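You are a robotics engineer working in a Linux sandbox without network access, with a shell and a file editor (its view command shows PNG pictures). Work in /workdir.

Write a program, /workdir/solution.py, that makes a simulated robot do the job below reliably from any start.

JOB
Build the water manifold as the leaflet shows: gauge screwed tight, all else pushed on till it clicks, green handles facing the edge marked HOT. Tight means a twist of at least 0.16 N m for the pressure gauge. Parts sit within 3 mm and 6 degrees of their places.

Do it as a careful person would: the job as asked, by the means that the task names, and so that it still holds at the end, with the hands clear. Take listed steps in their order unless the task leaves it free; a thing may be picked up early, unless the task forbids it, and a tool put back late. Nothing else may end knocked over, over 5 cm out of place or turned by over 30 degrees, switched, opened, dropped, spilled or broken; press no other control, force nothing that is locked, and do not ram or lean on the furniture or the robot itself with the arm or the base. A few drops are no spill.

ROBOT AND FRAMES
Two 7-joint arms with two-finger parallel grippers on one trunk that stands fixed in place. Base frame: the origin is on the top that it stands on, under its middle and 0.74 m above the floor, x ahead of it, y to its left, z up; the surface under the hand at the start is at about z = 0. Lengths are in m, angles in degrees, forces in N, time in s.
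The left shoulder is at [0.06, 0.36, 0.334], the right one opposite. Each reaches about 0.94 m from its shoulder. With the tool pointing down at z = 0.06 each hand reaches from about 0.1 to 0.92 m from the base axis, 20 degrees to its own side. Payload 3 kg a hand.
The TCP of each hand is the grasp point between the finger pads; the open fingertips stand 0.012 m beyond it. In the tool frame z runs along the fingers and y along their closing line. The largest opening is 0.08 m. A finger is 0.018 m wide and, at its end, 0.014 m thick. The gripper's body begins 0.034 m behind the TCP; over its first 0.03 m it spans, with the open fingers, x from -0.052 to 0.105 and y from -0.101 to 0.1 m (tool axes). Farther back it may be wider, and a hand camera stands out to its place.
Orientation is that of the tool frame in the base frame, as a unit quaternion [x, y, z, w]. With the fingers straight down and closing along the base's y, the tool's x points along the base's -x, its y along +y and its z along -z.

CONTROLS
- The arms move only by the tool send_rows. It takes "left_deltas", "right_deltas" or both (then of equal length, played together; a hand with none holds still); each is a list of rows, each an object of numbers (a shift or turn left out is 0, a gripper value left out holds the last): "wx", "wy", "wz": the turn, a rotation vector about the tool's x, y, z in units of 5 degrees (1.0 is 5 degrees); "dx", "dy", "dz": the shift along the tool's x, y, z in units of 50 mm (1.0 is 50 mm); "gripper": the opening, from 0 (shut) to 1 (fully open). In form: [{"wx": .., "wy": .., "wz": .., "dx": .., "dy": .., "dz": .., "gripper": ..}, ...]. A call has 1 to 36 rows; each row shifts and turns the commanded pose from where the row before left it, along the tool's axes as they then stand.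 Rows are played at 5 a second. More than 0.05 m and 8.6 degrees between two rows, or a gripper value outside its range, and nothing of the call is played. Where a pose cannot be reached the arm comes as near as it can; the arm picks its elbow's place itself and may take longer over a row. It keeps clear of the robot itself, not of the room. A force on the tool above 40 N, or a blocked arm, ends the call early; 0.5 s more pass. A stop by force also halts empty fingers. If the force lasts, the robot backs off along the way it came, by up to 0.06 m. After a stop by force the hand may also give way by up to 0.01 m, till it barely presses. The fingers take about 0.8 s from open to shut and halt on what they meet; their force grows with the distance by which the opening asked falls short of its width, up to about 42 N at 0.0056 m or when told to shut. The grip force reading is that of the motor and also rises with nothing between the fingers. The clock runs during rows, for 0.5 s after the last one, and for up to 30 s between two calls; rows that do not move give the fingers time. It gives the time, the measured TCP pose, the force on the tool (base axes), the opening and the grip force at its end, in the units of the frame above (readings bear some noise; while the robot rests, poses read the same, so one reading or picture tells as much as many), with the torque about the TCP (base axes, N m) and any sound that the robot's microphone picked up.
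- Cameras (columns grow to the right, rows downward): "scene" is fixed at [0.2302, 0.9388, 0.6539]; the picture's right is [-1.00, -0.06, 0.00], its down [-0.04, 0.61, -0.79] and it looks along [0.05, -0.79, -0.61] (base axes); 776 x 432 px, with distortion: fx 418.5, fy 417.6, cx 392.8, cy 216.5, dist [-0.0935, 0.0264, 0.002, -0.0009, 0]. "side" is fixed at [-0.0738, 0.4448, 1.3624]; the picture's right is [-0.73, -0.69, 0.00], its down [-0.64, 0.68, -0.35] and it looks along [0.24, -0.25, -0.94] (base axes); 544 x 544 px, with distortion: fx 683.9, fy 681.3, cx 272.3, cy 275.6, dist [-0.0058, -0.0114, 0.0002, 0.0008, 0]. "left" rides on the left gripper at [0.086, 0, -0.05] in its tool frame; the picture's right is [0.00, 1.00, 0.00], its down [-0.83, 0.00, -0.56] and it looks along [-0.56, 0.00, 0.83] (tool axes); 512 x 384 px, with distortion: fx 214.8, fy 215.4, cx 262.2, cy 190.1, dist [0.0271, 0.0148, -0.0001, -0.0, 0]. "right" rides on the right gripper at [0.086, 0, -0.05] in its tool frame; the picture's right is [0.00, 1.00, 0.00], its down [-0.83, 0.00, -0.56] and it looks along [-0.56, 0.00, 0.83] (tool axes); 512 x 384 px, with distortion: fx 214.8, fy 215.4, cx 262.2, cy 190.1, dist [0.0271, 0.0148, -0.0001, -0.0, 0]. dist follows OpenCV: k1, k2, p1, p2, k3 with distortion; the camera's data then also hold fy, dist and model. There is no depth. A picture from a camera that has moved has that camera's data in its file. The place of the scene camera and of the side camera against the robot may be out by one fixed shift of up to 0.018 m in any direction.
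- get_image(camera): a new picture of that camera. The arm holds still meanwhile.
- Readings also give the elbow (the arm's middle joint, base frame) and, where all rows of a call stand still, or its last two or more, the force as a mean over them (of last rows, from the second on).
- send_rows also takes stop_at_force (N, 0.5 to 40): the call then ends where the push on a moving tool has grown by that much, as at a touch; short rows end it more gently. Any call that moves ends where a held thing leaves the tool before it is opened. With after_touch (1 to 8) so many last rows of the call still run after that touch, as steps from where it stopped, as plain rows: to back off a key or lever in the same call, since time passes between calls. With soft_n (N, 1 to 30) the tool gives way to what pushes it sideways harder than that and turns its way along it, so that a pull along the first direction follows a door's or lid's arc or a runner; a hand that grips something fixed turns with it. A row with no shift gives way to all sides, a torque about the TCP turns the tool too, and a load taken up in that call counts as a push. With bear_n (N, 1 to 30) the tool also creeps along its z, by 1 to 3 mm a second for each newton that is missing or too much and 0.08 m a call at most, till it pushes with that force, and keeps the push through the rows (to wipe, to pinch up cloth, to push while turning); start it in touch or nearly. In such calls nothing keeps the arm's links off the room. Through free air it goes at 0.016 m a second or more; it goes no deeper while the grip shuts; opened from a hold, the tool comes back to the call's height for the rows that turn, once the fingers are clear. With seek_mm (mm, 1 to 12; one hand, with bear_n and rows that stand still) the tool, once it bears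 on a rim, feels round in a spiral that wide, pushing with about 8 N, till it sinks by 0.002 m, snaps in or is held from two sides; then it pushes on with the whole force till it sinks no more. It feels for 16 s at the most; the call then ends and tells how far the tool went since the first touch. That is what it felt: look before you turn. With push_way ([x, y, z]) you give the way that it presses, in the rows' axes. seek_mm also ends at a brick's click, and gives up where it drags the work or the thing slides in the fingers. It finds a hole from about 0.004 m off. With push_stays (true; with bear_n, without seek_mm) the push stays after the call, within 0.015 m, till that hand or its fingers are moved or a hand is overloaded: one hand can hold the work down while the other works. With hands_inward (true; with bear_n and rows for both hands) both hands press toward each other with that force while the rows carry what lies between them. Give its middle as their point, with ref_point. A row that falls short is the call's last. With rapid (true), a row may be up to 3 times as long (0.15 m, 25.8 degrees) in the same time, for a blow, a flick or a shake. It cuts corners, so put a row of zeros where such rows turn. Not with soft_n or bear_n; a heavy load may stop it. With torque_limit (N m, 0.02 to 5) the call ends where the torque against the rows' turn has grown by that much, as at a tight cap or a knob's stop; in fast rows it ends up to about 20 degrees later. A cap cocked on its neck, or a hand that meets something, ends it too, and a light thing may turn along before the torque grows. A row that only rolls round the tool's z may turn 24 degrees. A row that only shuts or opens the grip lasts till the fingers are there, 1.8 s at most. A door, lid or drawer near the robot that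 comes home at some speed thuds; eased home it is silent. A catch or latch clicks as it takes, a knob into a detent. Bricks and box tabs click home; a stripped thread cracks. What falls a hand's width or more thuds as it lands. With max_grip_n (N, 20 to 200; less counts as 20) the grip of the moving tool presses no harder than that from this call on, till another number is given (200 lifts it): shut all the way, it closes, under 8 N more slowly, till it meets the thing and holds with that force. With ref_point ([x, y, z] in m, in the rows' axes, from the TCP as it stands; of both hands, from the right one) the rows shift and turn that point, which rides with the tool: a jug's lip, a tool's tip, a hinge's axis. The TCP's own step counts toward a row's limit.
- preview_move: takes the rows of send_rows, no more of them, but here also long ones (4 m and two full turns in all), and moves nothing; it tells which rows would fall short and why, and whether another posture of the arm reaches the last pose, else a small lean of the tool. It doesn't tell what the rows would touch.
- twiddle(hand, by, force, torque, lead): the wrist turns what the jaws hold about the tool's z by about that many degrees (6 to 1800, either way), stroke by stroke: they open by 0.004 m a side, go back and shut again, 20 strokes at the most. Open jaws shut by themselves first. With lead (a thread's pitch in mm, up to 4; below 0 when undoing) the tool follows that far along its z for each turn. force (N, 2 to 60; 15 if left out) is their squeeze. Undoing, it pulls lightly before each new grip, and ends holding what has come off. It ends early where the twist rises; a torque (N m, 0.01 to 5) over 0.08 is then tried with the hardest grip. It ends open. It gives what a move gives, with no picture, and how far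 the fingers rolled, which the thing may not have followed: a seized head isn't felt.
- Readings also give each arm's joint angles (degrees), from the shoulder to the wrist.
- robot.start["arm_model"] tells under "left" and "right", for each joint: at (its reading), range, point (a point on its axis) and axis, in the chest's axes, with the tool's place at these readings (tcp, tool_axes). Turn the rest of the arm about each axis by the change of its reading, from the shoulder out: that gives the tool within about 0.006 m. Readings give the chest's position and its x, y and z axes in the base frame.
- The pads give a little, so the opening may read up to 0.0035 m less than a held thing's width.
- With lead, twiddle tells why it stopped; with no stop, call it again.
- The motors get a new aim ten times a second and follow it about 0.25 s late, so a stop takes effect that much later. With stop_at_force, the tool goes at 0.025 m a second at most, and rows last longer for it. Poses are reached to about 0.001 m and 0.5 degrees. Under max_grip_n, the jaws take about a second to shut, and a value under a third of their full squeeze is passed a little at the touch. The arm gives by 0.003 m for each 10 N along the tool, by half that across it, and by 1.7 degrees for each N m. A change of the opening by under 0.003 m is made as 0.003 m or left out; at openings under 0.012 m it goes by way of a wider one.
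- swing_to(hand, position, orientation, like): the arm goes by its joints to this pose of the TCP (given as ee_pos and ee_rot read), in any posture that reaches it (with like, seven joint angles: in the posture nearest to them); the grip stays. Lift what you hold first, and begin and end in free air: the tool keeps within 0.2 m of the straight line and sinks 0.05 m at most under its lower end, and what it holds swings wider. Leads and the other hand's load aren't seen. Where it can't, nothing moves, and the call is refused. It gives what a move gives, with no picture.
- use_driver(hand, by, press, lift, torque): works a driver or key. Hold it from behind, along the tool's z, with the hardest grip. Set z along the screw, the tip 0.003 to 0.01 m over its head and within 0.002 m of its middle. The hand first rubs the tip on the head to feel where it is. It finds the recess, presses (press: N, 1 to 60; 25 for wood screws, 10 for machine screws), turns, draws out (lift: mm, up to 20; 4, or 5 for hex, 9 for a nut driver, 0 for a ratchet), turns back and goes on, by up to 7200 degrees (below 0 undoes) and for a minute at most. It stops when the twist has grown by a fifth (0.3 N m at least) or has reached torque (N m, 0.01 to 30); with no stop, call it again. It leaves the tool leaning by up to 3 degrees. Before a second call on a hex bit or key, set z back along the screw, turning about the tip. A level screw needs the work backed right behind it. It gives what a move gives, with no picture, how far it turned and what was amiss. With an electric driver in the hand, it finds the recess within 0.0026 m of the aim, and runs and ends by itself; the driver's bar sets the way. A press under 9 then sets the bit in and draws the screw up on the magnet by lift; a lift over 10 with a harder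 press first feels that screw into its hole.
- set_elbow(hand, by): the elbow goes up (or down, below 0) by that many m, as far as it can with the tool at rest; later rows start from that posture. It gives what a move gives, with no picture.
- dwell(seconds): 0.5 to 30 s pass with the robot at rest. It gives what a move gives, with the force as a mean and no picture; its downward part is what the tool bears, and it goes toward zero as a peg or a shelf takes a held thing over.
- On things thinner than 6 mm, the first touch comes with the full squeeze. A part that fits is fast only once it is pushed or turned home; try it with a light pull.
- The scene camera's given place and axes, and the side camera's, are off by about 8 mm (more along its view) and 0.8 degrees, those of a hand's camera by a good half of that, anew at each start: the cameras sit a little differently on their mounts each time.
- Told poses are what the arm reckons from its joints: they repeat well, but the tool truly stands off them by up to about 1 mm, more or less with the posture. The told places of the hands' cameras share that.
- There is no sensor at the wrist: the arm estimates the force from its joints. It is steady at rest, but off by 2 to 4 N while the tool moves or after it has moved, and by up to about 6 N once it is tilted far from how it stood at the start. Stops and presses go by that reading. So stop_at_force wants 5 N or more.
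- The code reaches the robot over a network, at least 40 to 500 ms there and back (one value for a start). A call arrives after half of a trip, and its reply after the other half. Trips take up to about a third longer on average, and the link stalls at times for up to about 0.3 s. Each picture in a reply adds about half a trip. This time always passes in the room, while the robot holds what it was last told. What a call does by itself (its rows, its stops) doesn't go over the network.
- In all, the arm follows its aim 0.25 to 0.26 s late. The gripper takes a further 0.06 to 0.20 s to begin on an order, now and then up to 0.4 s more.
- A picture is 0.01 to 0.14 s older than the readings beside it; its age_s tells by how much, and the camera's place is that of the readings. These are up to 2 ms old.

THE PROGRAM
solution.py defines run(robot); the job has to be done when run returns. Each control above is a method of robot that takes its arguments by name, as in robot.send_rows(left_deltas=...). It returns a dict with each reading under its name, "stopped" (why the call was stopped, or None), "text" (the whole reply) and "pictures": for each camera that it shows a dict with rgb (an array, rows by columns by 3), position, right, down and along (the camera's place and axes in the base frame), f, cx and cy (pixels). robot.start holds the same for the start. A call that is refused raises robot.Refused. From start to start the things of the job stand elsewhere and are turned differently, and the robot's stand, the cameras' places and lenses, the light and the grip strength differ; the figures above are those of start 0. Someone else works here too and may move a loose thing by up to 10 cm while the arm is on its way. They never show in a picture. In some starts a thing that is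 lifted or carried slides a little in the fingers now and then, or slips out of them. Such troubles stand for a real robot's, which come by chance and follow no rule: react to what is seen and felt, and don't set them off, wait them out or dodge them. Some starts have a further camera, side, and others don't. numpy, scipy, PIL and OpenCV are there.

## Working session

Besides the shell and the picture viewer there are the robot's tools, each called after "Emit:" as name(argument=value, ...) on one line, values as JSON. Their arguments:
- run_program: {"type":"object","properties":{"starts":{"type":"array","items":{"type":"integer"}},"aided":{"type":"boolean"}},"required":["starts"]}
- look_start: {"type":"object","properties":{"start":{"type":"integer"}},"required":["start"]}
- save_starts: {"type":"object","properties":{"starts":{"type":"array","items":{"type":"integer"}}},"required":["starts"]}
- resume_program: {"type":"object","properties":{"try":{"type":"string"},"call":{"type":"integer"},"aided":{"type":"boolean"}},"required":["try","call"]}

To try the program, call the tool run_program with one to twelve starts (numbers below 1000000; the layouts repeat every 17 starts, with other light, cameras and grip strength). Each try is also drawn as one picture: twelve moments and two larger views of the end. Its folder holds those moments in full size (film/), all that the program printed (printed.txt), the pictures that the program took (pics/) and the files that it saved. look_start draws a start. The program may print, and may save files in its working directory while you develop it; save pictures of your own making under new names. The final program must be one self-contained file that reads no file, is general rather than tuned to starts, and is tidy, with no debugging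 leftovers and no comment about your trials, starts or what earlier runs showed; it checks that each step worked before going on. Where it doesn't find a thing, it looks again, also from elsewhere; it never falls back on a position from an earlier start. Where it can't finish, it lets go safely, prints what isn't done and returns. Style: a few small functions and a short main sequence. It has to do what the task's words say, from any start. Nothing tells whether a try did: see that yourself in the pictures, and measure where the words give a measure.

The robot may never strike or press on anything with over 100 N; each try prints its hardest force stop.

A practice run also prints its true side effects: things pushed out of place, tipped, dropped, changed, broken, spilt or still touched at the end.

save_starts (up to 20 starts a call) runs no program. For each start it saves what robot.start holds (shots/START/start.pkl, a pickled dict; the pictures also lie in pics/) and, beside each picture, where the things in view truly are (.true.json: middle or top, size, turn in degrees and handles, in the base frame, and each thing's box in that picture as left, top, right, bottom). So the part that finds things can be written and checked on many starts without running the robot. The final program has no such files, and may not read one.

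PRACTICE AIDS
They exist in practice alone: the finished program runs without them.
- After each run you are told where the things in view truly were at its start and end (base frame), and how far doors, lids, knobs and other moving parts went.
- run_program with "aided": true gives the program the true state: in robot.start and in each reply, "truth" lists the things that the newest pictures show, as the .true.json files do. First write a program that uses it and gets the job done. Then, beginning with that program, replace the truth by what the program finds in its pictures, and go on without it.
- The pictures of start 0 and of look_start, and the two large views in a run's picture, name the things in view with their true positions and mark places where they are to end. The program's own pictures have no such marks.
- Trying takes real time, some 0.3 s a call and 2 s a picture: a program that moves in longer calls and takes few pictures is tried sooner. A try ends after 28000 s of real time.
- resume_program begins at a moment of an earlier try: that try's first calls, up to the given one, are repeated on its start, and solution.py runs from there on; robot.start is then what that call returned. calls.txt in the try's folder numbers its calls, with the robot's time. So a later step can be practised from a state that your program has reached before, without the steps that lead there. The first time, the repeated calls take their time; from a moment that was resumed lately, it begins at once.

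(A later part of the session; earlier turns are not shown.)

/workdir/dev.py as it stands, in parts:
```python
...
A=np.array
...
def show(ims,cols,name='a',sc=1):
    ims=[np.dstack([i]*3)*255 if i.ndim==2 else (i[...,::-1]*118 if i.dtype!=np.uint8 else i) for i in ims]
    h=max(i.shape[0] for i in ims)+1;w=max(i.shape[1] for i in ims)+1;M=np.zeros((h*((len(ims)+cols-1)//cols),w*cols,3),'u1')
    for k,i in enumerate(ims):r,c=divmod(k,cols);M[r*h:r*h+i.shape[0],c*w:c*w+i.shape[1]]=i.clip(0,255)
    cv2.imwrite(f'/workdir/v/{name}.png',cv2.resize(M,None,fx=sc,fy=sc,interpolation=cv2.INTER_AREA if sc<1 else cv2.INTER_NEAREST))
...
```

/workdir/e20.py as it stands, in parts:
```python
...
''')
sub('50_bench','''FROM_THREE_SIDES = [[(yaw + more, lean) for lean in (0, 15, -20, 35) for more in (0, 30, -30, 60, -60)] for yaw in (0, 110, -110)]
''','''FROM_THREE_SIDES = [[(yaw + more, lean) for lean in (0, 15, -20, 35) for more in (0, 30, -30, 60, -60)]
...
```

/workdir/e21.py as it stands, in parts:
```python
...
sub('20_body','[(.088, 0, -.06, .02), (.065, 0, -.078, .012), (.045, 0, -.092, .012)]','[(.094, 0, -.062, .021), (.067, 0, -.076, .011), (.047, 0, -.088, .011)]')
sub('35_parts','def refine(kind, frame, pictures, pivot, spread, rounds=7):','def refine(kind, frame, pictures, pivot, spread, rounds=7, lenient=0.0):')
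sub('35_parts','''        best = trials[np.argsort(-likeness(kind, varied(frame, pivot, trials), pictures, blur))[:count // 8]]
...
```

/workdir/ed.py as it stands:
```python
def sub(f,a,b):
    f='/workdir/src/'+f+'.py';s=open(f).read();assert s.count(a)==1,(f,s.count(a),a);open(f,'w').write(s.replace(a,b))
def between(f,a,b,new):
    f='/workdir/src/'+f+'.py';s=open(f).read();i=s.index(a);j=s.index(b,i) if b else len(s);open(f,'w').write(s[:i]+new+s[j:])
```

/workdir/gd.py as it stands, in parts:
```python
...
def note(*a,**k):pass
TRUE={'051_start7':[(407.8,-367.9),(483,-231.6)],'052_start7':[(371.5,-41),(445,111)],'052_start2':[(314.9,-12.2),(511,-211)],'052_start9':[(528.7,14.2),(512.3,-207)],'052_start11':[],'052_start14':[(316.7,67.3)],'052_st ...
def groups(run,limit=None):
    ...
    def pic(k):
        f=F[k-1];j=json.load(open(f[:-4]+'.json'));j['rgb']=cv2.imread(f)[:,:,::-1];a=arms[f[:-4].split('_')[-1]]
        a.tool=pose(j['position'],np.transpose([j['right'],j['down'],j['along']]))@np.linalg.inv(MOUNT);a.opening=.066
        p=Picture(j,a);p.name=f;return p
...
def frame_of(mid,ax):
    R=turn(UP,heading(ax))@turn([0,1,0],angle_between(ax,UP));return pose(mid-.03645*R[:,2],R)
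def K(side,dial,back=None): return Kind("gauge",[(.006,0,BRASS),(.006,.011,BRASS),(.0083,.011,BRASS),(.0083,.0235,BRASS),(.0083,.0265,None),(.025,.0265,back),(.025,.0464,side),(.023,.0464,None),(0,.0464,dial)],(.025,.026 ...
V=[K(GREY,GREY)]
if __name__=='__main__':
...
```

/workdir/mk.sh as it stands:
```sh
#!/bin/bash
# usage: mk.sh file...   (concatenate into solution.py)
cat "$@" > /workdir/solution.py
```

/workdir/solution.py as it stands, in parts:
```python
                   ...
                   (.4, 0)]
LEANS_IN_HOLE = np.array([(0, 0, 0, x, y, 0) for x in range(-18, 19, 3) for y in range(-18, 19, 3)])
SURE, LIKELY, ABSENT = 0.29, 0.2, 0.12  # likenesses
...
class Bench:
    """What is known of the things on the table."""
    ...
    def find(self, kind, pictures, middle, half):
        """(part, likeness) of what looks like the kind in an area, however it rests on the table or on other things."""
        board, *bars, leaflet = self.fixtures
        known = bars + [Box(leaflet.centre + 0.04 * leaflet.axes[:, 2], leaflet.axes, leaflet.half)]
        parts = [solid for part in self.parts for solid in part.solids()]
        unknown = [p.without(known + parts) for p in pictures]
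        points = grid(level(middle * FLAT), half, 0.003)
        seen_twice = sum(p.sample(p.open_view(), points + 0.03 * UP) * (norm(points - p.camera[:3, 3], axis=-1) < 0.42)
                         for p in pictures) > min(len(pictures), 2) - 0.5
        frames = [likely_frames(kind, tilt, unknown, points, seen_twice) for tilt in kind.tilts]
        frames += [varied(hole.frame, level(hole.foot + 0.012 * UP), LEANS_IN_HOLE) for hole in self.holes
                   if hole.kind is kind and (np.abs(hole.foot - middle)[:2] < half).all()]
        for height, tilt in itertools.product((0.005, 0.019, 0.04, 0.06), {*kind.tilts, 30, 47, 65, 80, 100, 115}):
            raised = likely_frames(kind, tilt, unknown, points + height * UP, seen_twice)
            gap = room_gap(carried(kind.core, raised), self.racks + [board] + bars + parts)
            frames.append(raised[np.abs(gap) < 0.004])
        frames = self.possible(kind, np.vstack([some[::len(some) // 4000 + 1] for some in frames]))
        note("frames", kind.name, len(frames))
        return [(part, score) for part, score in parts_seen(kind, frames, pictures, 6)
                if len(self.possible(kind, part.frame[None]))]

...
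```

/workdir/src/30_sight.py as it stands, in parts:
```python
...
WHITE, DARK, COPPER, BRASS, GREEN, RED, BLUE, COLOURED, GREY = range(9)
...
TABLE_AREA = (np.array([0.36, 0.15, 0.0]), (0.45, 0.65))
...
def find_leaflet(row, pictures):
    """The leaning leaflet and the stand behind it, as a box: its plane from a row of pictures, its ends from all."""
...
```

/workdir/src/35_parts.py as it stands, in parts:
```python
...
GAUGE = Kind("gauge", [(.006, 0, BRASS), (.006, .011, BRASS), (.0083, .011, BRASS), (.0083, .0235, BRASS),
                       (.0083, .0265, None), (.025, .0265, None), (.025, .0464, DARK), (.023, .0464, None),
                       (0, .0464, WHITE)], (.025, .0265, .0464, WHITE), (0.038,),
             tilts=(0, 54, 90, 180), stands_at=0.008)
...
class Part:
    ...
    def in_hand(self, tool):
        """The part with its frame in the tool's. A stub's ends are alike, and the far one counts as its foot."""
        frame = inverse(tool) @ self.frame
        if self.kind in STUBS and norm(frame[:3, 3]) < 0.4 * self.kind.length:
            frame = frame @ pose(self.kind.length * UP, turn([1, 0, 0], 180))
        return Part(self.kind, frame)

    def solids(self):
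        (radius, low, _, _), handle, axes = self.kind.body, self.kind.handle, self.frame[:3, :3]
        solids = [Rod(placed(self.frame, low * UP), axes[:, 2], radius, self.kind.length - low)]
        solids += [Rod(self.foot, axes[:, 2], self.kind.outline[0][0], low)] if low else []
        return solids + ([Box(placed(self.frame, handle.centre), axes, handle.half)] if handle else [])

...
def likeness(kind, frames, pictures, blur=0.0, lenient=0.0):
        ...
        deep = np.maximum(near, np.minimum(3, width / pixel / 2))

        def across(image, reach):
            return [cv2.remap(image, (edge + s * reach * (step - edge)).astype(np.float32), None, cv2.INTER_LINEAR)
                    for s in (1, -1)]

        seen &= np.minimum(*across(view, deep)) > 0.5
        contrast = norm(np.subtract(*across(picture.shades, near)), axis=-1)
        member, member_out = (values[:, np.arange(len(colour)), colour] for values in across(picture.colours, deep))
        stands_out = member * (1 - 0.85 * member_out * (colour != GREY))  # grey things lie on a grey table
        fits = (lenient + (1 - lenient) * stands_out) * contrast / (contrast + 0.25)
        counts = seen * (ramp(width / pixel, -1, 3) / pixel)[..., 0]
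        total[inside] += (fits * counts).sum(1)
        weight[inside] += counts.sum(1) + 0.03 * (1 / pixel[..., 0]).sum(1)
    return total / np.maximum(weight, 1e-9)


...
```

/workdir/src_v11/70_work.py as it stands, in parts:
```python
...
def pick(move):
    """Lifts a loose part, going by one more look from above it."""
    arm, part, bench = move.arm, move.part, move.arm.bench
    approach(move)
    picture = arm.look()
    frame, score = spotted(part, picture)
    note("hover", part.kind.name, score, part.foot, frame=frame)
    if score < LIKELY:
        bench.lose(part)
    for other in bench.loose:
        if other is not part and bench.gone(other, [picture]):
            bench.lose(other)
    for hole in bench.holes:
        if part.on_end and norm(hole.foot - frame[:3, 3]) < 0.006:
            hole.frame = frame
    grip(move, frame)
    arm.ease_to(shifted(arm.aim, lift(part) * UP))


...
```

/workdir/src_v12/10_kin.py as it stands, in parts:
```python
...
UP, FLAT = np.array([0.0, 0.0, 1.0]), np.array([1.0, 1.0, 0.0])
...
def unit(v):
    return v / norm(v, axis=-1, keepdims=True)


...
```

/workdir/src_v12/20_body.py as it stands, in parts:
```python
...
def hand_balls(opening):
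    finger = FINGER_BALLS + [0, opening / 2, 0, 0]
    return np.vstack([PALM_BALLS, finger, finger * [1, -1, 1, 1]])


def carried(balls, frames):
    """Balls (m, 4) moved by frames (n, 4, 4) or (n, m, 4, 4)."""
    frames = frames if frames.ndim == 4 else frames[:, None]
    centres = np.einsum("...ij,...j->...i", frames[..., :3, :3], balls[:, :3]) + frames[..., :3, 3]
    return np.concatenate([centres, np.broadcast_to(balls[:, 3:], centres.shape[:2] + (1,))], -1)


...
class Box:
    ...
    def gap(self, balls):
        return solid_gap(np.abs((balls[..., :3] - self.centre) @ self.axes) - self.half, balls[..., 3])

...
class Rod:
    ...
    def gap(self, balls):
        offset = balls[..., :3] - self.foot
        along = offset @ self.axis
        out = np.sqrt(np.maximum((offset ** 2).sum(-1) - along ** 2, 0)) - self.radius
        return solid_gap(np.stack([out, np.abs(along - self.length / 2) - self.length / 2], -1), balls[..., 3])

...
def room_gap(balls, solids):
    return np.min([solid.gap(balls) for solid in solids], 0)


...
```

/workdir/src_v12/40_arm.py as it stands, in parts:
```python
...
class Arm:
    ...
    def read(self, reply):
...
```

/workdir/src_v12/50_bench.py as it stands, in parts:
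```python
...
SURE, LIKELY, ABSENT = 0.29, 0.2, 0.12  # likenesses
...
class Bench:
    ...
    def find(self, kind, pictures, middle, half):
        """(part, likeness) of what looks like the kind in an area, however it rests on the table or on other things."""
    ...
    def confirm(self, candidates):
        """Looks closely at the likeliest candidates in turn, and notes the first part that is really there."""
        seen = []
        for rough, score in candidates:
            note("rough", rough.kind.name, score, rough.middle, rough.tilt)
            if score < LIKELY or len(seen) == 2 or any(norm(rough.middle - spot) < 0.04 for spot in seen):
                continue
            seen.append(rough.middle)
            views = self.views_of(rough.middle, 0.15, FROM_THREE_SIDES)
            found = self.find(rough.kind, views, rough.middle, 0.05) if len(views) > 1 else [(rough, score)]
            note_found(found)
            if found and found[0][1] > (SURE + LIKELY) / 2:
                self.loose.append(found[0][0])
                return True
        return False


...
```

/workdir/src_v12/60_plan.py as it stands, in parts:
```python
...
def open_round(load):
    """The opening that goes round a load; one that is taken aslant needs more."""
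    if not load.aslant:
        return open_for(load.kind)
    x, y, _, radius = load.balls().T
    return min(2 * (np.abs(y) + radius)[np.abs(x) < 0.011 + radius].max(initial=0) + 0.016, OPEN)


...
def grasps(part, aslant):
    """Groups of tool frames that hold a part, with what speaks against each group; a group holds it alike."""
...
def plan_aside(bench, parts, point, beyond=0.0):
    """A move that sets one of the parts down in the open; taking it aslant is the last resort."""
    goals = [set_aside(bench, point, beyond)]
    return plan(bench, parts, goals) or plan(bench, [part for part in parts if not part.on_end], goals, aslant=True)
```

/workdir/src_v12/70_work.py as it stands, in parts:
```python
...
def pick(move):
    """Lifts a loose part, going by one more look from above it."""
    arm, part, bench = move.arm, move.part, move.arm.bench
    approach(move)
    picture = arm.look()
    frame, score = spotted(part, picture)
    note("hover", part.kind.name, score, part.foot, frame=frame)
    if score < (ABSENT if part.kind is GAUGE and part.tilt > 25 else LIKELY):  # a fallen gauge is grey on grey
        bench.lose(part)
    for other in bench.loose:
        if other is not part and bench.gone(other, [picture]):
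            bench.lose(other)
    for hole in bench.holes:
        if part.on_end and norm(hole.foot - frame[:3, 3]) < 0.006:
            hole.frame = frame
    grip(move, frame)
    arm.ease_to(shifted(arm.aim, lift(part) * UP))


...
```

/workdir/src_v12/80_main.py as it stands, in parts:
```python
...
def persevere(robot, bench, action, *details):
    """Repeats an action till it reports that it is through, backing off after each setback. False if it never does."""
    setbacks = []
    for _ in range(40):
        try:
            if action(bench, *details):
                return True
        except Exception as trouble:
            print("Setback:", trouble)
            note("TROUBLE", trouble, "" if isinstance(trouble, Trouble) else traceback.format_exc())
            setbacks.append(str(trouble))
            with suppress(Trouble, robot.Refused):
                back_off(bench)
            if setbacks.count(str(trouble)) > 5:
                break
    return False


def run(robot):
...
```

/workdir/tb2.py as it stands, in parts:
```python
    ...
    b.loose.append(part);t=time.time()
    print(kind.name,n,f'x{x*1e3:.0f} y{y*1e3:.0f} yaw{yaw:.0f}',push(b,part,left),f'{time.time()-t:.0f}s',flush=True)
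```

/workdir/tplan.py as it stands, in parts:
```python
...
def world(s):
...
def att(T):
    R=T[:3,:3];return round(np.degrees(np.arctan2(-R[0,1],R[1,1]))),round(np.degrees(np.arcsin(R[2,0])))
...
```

```bash
cd /workdir && python - <<'E'
from ed import *
sub('35_parts','''        member, member_out = (values[:, np.arange(len(colour)), colour] for values in across(picture.colours, deep))
        stands_out = member * (1 - 0.85 * member_out * (colour != GREY))  # grey things lie on a grey table
''','''        grey = (kind is GAUGE) & (axes[:, 2, 2:] < 0.9) & (colour != BRASS)  # fallen over, it is as grey as the table
        member, member_out = (np.take_along_axis(values, np.where(grey, GREY, colour)[..., None], 2)[..., 0]
                              for values in across(picture.colours, deep))
        stands_out = member * (1 - 0.85 * member_out * ~grey)
''')
sub('70_work','''    if score < (ABSENT if part.kind is GAUGE and part.tilt > 25 else LIKELY):  # a fallen gauge is grey on grey
''','''    if score < LIKELY:
''')
sub('50_bench','''            if found and found[0][1] > (SURE + LIKELY) / 2:
''','''            doubt = 0.1 * (rough.kind is GAUGE and not self.searched)  # other things can look much like a gauge
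            if found and found[0][1] > (SURE + LIKELY) / 2 + doubt:
''')
sub('80_main','if setbacks.count(str(trouble)) > 5:','if setbacks.count(str(trouble)) > (2 if bench.searched else 5):')
s=open('gd.py').read().replace("V=[K(GREY,GREY)]","V=[GAUGE]").replace("'052_start11':[]","'052_start11':[],'034_start96':[(370,-195)],'045_start113':[(370,-195)]")
open('gd.py','w').write(s)
E
cat > gf.py <<'E'
from gd import *
from tplan import world
for arg in sys.argv[1:]:
    run,*sel=arg.split(':');pic,G,b,P=groups(run);B=world(int(run.split('start')[1])%17);B.loose=[p for p in B.loose if p.kind is not GAUGE]
    B.fixtures[-1]=find_leaflet(P[:3],P)
    for ks,s,mid,ax,ok in G:
        if str(ks[0]) in sel or not sel:
            t=time.time();f=B.find(GAUGE,[pic(k) for k in ks],mid,.05)
            r=B.find(GAUGE,[pic(k) for k in range(ks[0]-3,ks[0])],*TABLE_AREA) if ok and len(sel)<3 else []
            d=lambda f:' '.join(f'{sc:.2f}{(p.middle*1e3).round()}t{p.tilt:.0f}' for p,sc in f[:3])
            print(run,ks[0],ok,s,(mid*1e3).round(),'|',d(f),'| rough',d(r),f'{time.time()-t:.0f}s',flush=True)
E
timeout 200 python gf.py 045_start113 052_start9:37:217:279 052_start7:24:45:52:64:88 052_start16:32:44 > o1.txt 2>&1 & timeout 200 python gf.py 034_start96 052_start2:44:125 052_start2:158:306:98 051_start7:46 052_start14:23 > o2.txt 2>&1; wait; cat o1.txt o2.txt
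```

```text
045_start113 23 False 0.546 [347. -42.  26.] | 0.58[347. -41.  26.]t54 0.58[347. -41.  23.]t54 0.28[353. -36.  26.]t54 | rough  11s
045_start113 30 False 0.563 [346. -41.  26.] | 0.60[346. -41.  26.]t54 0.59[346. -41.  25.]t54 0.52[345. -42.  26.]t54 | rough  16s
052_start9 37 True 0.227 [ 512. -207.   25.] | 0.41[ 513. -206.   25.]t90 0.40[ 513. -206.   25.]t90 0.27[ 513. -203.   26.]t54 | rough  9s
052_start9 217 False 0.257 [266.  26.  86.] | 0.25[297.   2.  65.]t67 0.25[294.   7.  69.]t50 0.21[295.   0.  64.]t92 | rough  17s
052_start9 279 False 0.226 [382.  32.  85.] | 0.27[385.  31.  99.]t30 0.20[360.  18.  99.]t36 0.20[381. -23.  54.]t27 | rough  15s
052_start7 24 True 0.196 [371. -40.  15.] | 0.25[371. -40.  15.]t180 0.24[367. -39.  31.]t27 0.20[351. -46.  25.]t90 | rough  20s
052_start7 45 True 0.247 [372. -42.  15.] | 0.32[372. -42.  15.]t180 0.26[368. -39.  33.]t26 0.24[371. -38.  36.]t26 | rough  17s
052_start7 52 True 0.202 [446. 117.  36.] | 0.33[449. 111.  33.]t61 0.20[454.  94.  25.]t90 0.20[446. 100.  44.]t59 | rough  10s
052_start7 64 True 0.393 [444. 110.  31.] | 0.31[448. 111.  33.]t57 0.29[441. 110.  46.]t28 0.23[451.  85.  25.]t90 | rough  14s
052_start7 88 True 0.577 [446. 111.  35.] | 0.59[446. 111.  35.]t34 0.30[447. 110.  35.]t62 0.23[459. 132.  25.]t90 | rough  10s
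034_start96 23 True 0.527 [ 371. -195.   44.] | 0.52[ 371. -195.   44.]t0 0.38[ 373. -194.   46.]t41 0.26[ 368. -203.   31.]t45 | rough 0.57[ 371. -195.   45.]t1 0.40[ 373. -194.   45.]t43 0.37[282. -10.  47.]t52 61s
052_start2 44 True 0.235 [ 511. -211.   25.] | 0.48[ 510. -211.   25.]t90 0.32[ 508. -211.   29.]t80 0.28[ 510. -211.   27.]t37 | rough 0.45[ 511. -213.   25.]t90 0.41[ 504. -213.   25.]t90 0.33[ 499. -208.   23.]t67 45s
052_start2 125 True 0.219 [ 512. -211.   25.] | 0.47[ 510. -211.   25.]t90 0.28[ 510. -210.   27.]t37 0.25[ 510. -209.   26.]t54 | rough 0.49[ 505. -211.   29.]t82 0.48[ 512. -214.   25.]t90 0.46[ 515. -216.   24.]t73 48s
052_start2 98 False 0.179 [307. 494.  32.] | 0.18[297. 488.  44.]t68 0.18[325. 482.  43.]t101 0.17[294. 460.  53.]t98 | rough  12s
```

```bash
cd /workdir && cat > gp.py <<'E'
from gd import *
from tplan import world,att
pic,G,b,P=groups('052_start7')
show([pic(k).rgb[40:300,110:410] for k in (24,25,26,88,89,90)],3,sc=1.6)
B=world(7);B.loose=[p for p in B.loose if p.kind is not GAUGE];B.fixtures[-1]=Lf=find_leaflet(P[:3],P);print(Lf.centre,Lf.axes[:,0],Lf.half)
part=Part(GAUGE,frame_of(A([.4465,.1106,.0349]),unit(A([-.05,.57,.82]))));B.loose.append(part)
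t=time.time();m=plan_aside(B,[part],part.middle*FLAT);print(m and (m.arm.hand,att(m.grasp.tool)),time.time()-t)
for tools,ag in grasps(part,True):
    T=tools[0];ld=part.in_hand(T);bl=carried(hand_balls(open_round(ld)),T[None]);g=[round(float(s.gap(bl)[0])*1e3) for s in (B.fixtures[0],B.fixtures[-1])]+[round(room_gap(bl,B.solids(but=part))[0]*1e3),round(room_gap(bl,part.solids())[0]*1e3)]
    if g[2]>-2:print(att(T),round(open_round(ld),3),ld.aslant,g,end='; ')
E
timeout 100 python gp.py
```

```text
[0.588 0.133 0.104] [ 0.858 -0.117 -0.5  ] (0.064, 0.218, 0.155)
None 2.7574069499969482
(-10, -10) 0.065 True [11, 6, 2, 5]; 
```

View /workdir/v/a.png

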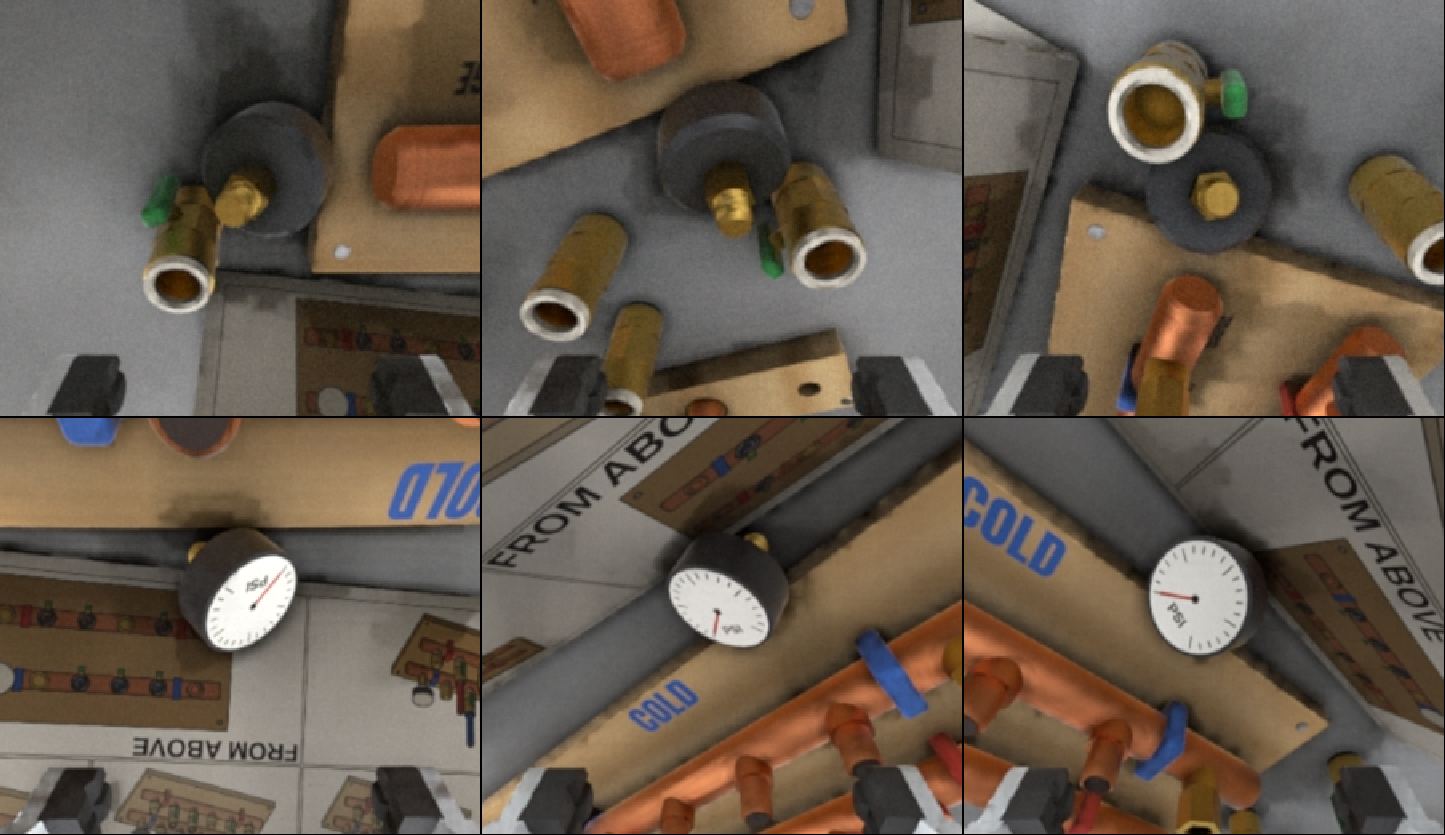

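```bash
cd /workdir && python - <<'E'
from ed import *
sub('50_bench','''        for height, tilt in itertools.product((0.005, 0.019, 0.04, 0.06), {*kind.tilts, 30, 47, 65, 80, 100, 115}):
''','''        for height, tilt in itertools.product((0.005, 0.019, 0.04, 0.06), {*kind.tilts, *LEANING}):
''')
sub('50_bench','''LEANS_IN_HOLE = ''','''LEANING = (30, 47, 65, 80, 100, 115, 155)  # tilts at which a part may rest on other things
LEANS_IN_HOLE = ''')
E
cat >> hook2.py <<'E'
_views_of = Bench.views_of
def capped(self, *a):
    if time.process_time() > 400: raise SystemExit("cap")
    return _views_of(self, *a)
Bench.views_of = capped
E
timeout 100 python gf.py 052_start7:24:36:45; python mkfinal.py && wc -l solution.py && ./mk.sh src/[0-9]*.py hook2.py
```

```text
052_start7 24 True 0.196 [371. -40.  15.] | 0.25[371. -40.  15.]t180 0.24[367. -39.  31.]t27 0.20[351. -46.  25.]t90 | rough  19s
052_start7 36 True 0.188 [371. -40.  15.] | 0.34[371. -34.  19.]t159 0.23[364. -44.  21.]t158 0.20[352. -49.  25.]t90 | rough  19s
052_start7 45 True 0.247 [372. -42.  15.] | 0.32[372. -42.  15.]t180 0.26[369. -39.  33.]t27 0.24[371. -38.  35.]t26 | rough  16s
unknown []
unused top ['run']
unused attrs []
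lines 1810 max width 120 over 130: 0
1810 solution.py
```

Emit:
run_program(starts=[2,9,3,12], aided=true)

```text
start 2: the program ran to its end; ended at 664 s after 249 calls; force stops 0; side effects: none; picture: runs/053_start2/film.png
truly, at the start (base frame, m): copper hammer arrestor middle [0.235, -0.195, 0.053], turned -98.0 degrees; green-handled valve middle [0.088, 0.075, 0.03], turned -95.0 degrees; red pipe stub middle [0.23, 0.58, 0.05], turned -90.0 degrees; brass end stop middle [0.23, 0.439, 0.015], turned -130.0 degrees; green-handled valve middle [0.161, -0.044, 0.03], turned -71.0 degrees; red pipe stub middle [0.285, 0.53, 0.05], turned -90.0 degrees; green-handled valve middle [0.292, -0.049, 0.03], turned -71.0 degrees; red pipe stub middle [0.34, 0.58, 0.05], turned -90.0 degrees; brass end stop middle [0.31, 0.465, 0.015], turned -97.0 degrees; copper hammer arrestor middle [0.3, -0.195, 0.053], turned -98.0 degrees; green-handled valve middle [0.298, -0.12, 0.03], turned -89.0 degrees; blue pipe stub middle [0.23, 0.53, 0.05], turned -90.0 degrees; green-handled valve middle [0.385, -0.059, 0.03], turned -91.0 degrees; blue pipe stub middle [0.285, 0.58, 0.05], turned -90.0 degrees; green-handled valve middle [0.383, -0.114, 0.03], turned -99.0 degrees; blue pipe stub middle [0.34, 0.53, 0.05], turned -90.0 degrees
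truly, at the end (base frame, m): copper hammer arrestor middle [0.235, -0.195, 0.053], turned -98.0 degrees; green-handled valve middle [0.088, 0.075, 0.03], turned -95.0 degrees; red pipe stub middle [0.23, 0.58, 0.05], turned -90.0 degrees; brass end stop middle [0.23, 0.439, 0.015], turned -130.0 degrees; green-handled valve middle [0.161, -0.044, 0.03], turned -71.0 degrees; red pipe stub middle [0.285, 0.53, 0.05], turned -90.0 degrees; green-handled valve middle [0.149, -0.121, 0.03], turned -88.0 degrees; red pipe stub middle [0.34, 0.58, 0.05], turned -90.0 degrees; brass end stop middle [0.31, 0.465, 0.015], turned -97.0 degrees; copper hammer arrestor middle [0.3, -0.195, 0.053], turned -98.0 degrees; green-handled valve middle [0.298, -0.12, 0.03], turned -89.0 degrees; blue pipe stub middle [0.23, 0.53, 0.05], turned -90.0 degrees; green-handled valve middle [0.385, -0.059, 0.03], turned -91.0 degrees; blue pipe stub middle [0.285, 0.58, 0.05], turned -90.0 degrees; green-handled valve middle [0.383, -0.114, 0.03], turned -99.0 degrees; blue pipe stub middle [0.34, 0.53, 0.05], turned -90.0 degrees
HOOK gauge [-0.024 -0.163  0.125]
Setback: dropped on purpose
Not done: end stop on cold port 5, end stop on hot port 3, end stop on hot port 6, valve on cold port 2, valve on cold port 3, valve on cold port 4, valve on hot port 2, valve on hot port 4, valve on hot port 5, arrestor on cold port 1, arrestor on hot port 1, blue stub on cold port 2, blue stub on cold port 3, blue stub on cold port 4, red stub on hot port 2, red stub on hot port 4, red stub on hot port 5

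start 9: the program ran to its end; ended at 575 s after 217 calls; force stops 0; side effects: none; picture: runs/053_start9/film.png
truly, at the start (base frame, m): copper hammer arrestor middle [0.235, -0.195, 0.053], turned -98.0 degrees; green-handled valve middle [0.148, 0.034, 0.03], turned -92.0 degrees; red pipe stub middle [0.23, 0.58, 0.05], turned -90.0 degrees; brass end stop middle [0.222, 0.437, 0.015], turned -99.0 degrees; green-handled valve middle [0.203, -0.053, 0.03], turned -116.0 degrees; red pipe stub middle [0.285, 0.53, 0.05], turned -90.0 degrees; green-handled valve middle [0.289, -0.066, 0.03], turned -79.0 degrees; red pipe stub middle [0.34, 0.58, 0.05], turned -90.0 degrees; brass end stop middle [0.298, 0.436, 0.015], turned -75.0 degrees; copper hammer arrestor middle [0.3, -0.195, 0.053], turned -98.0 degrees; green-handled valve middle [0.276, -0.126, 0.03], turned -100.0 degrees; blue pipe stub middle [0.23, 0.53, 0.05], turned -90.0 degrees; green-handled valve middle [0.464, -0.021, 0.03], turned -125.0 degrees; blue pipe stub middle [0.285, 0.58, 0.05], turned -90.0 degrees; green-handled valve middle [0.442, -0.109, 0.03], turned -114.0 degrees; blue pipe stub middle [0.34, 0.53, 0.05], turned -90.0 degrees
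truly, at the end (base frame, m): copper hammer arrestor middle [0.235, -0.195, 0.053], turned -98.0 degrees; green-handled valve middle [0.148, 0.034, 0.03], turned -92.0 degrees; red pipe stub middle [0.23, 0.58, 0.05], turned -90.0 degrees; brass end stop middle [0.222, 0.437, 0.015], turned -99.0 degrees; green-handled valve middle [0.203, -0.053, 0.03], turned -116.0 degrees; red pipe stub middle [0.285, 0.53, 0.05], turned -90.0 degrees; green-handled valve middle [0.289, -0.066, 0.03], turned -79.0 degrees; red pipe stub middle [0.34, 0.58, 0.05], turned -81.0 degrees; brass end stop middle [0.298, 0.436, 0.015], turned -75.0 degrees; copper hammer arrestor middle [0.3, -0.195, 0.053], turned -98.0 degrees; green-handled valve middle [0.276, -0.126, 0.03], turned -100.0 degrees; blue pipe stub middle [0.23, 0.53, 0.05], turned -90.0 degrees; green-handled valve middle [0.467, -0.023, 0.03], turned -124.0 degrees; blue pipe stub middle [0.285, 0.58, 0.05], turned -90.0 degrees; green-handled valve middle [0.442, -0.109, 0.03], turned -114.0 degrees; blue pipe stub middle [0.34, 0.53, 0.05], turned -90.0 degrees
HOOK gauge [ 0.06  -0.149  0.125]
Setback: dropped on purpose
Setback: the valve is not where it was
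Not done: end stop on cold port 5, end stop on hot port 3, end stop on hot port 6, valve on cold port 2, valve on cold port 3, valve on cold port 4, valve on hot port 2, valve on hot port 4, valve on hot port 5, arrestor on cold port 1, arrestor on hot port 1, blue stub on cold port 2, blue stub on cold port 3, blue stub on cold port 4, red stub on hot port 2, red stub on hot port 4, red stub on hot port 5

start 3: the program ran to its end; ended at 851 s after 276 calls; force stops 0; side effects: none; picture: runs/053_start3/film.png
truly, at the start (base frame, m): copper hammer arrestor middle [0.235, -0.195, 0.053], turned -98.0 degrees; green-handled valve middle [0.12, -0.017, 0.03], turned -90.0 degrees; red pipe stub middle [0.23, 0.58, 0.05], turned -90.0 degrees; brass end stop middle [0.209, 0.446, 0.015], turned -64.0 degrees; green-handled valve middle [0.222, -0.116, 0.03], turned -102.0 degrees; red pipe stub middle [0.285, 0.53, 0.05], turned -90.0 degrees; green-handled valve middle [0.28, -0.053, 0.03], turned -90.0 degrees; red pipe stub middle [0.34, 0.58, 0.05], turned -90.0 degrees; brass end stop middle [0.299, 0.441, 0.015], turned -99.0 degrees; copper hammer arrestor middle [0.3, -0.195, 0.053], turned -98.0 degrees; green-handled valve middle [0.208, -0.047, 0.03], turned -125.0 degrees; blue pipe stub middle [0.23, 0.53, 0.05], turned -90.0 degrees; green-handled valve middle [0.485, -0.02, 0.03], turned -54.0 degrees; blue pipe stub middle [0.285, 0.58, 0.05], turned -90.0 degrees; green-handled valve middle [0.483, -0.095, 0.03], turned -128.0 degrees; blue pipe stub middle [0.34, 0.53, 0.05], turned -90.0 degrees
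truly, at the end (base frame, m): copper hammer arrestor middle [0.235, -0.195, 0.053], turned -98.0 degrees; green-handled valve middle [0.12, -0.017, 0.03], turned -90.0 degrees; red pipe stub middle [0.23, 0.58, 0.05], turned -90.0 degrees; brass end stop middle [0.209, 0.446, 0.015], turned -64.0 degrees; green-handled valve middle [0.222, -0.116, 0.03], turned -102.0 degrees; red pipe stub middle [0.285, 0.53, 0.05], turned -90.0 degrees; green-handled valve middle [0.28, -0.053, 0.03], turned -90.0 degrees; red pipe stub middle [0.34, 0.58, 0.05], turned -90.0 degrees; brass end stop middle [0.299, 0.441, 0.015], turned -99.0 degrees; copper hammer arrestor middle [0.3, -0.195, 0.053], turned -98.0 degrees; green-handled valve middle [0.208, -0.047, 0.03], turned -125.0 degrees; blue pipe stub middle [0.23, 0.53, 0.05], turned -90.0 degrees; green-handled valve middle [0.485, -0.02, 0.03], turned -55.0 degrees; blue pipe stub middle [0.285, 0.58, 0.05], turned -90.0 degrees; green-handled valve middle [0.483, -0.095, 0.03], turned -128.0 degrees; blue pipe stub middle [0.34, 0.53, 0.05], turned -90.0 degrees
HOOK gauge [ 0.055 -0.151  0.125]
Setback: dropped on purpose
Not done: end stop on cold port 5, end stop on hot port 3, end stop on hot port 6, valve on cold port 2, valve on cold port 3, valve on cold port 4, valve on hot port 2, valve on hot port 4, valve on hot port 5, arrestor on cold port 1, arrestor on hot port 1, blue stub on cold port 2, blue stub on cold port 3, blue stub on cold port 4, red stub on hot port 2, red stub on hot port 4, red stub on hot port 5

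start 12: the program ran to its end; ended at 532 s after 183 calls; force stops 0; side effects: none; picture: runs/053_start12/film.png
truly, at the start (base frame, m): copper hammer arrestor middle [0.235, -0.195, 0.053], turned -98.0 degrees; green-handled valve middle [0.126, -0.051, 0.03], turned -126.0 degrees; red pipe stub middle [0.23, 0.58, 0.05], turned -90.0 degrees; brass end stop middle [0.211, 0.472, 0.015], turned -86.0 degrees; green-handled valve middle [0.2, -0.096, 0.03], turned -104.0 degrees; red pipe stub middle [0.285, 0.53, 0.05], turned -90.0 degrees; green-handled valve middle [0.263, -0.067, 0.03], turned -96.0 degrees; red pipe stub middle [0.34, 0.58, 0.05], turned -90.0 degrees; brass end stop middle [0.281, 0.437, 0.015], turned -62.0 degrees; copper hammer arrestor middle [0.3, -0.195, 0.053], turned -98.0 degrees; green-handled valve middle [0.263, -0.123, 0.03], turned -119.0 degrees; blue pipe stub middle [0.23, 0.53, 0.05], turned -90.0 degrees; green-handled valve middle [0.455, -0.075, 0.03], turned -122.0 degrees; blue pipe stub middle [0.285, 0.58, 0.05], turned -90.0 degrees; green-handled valve middle [0.351, -0.092, 0.03], turned -83.0 degrees; blue pipe stub middle [0.34, 0.53, 0.05], turned -90.0 degrees
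truly, at the end (base frame, m): copper hammer arrestor middle [0.235, -0.195, 0.053], turned -98.0 degrees; green-handled valve middle [0.126, -0.051, 0.03], turned -126.0 degrees; red pipe stub middle [0.23, 0.58, 0.05], turned -90.0 degrees; brass end stop middle [0.211, 0.472, 0.015], turned -86.0 degrees; green-handled valve middle [0.2, -0.096, 0.03], turned -104.0 degrees; red pipe stub middle [0.285, 0.53, 0.05], turned -90.0 degrees; green-handled valve middle [0.263, -0.067, 0.03], turned -96.0 degrees; red pipe stub middle [0.34, 0.58, 0.05], turned -90.0 degrees; brass end stop middle [0.281, 0.437, 0.015], turned -62.0 degrees; copper hammer arrestor middle [0.3, -0.195, 0.053], turned -98.0 degrees; green-handled valve middle [0.263, -0.123, 0.03], turned -119.0 degrees; blue pipe stub middle [0.23, 0.53, 0.05], turned -90.0 degrees; green-handled valve middle [0.455, -0.075, 0.03], turned -124.0 degrees; blue pipe stub middle [0.285, 0.58, 0.05], turned -90.0 degrees; green-handled valve middle [0.351, -0.092, 0.03], turned -83.0 degrees; blue pipe stub middle [0.34, 0.53, 0.05], turned -90.0 degrees
HOOK gauge [ 0.039 -0.184  0.125]
Setback: dropped on purpose
Not done: end stop on cold port 5, end stop on hot port 3, end stop on hot port 6, valve on cold port 2, valve on cold port 3, valve on cold port 4, valve on hot port 2, valve on hot port 4, valve on hot port 5, arrestor on cold port 1, arrestor on hot port 1, blue stub on cold port 2, blue stub on cold port 3, blue stub on cold port 4, red stub on hot port 2, red stub on hot port 4, red stub on hot port 5
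```

```bash
cd /workdir && rm -rf src_v12 && cp -r src src_v12 && python mkfinal.py && cp solution.py final_v12.py && grep -nE "note|HOOK|truth|open\(|pickle|traceback" solution.py | head; tail -12 solution.py
```

```text
unknown []
unused top ['run']
unused attrs []
lines 1810 max width 120 over 130: 0
1091:    def in_the_open(self, points, but=None):
1217:        """Looks closely at the likeliest candidates in turn, and notes the first part that is really there."""
1379:    points = points[bench.in_the_open(points) & (norm(points - point, axis=-1) > beyond)]
1412:    left = np.where(bench.in_the_open(points, but=part), 0.0, 9.0)
                break
    return False


def run(robot):
    bench = Bench(robot)
    if persevere(robot, bench, look_over):
        for step in bench.steps:
            if not persevere(robot, bench, advance, step):
                break
    persevere(robot, bench, clear_hands)
    print("Not done:", ", ".join(str(place) for place in bench.places if not place.done) or "nothing")
```

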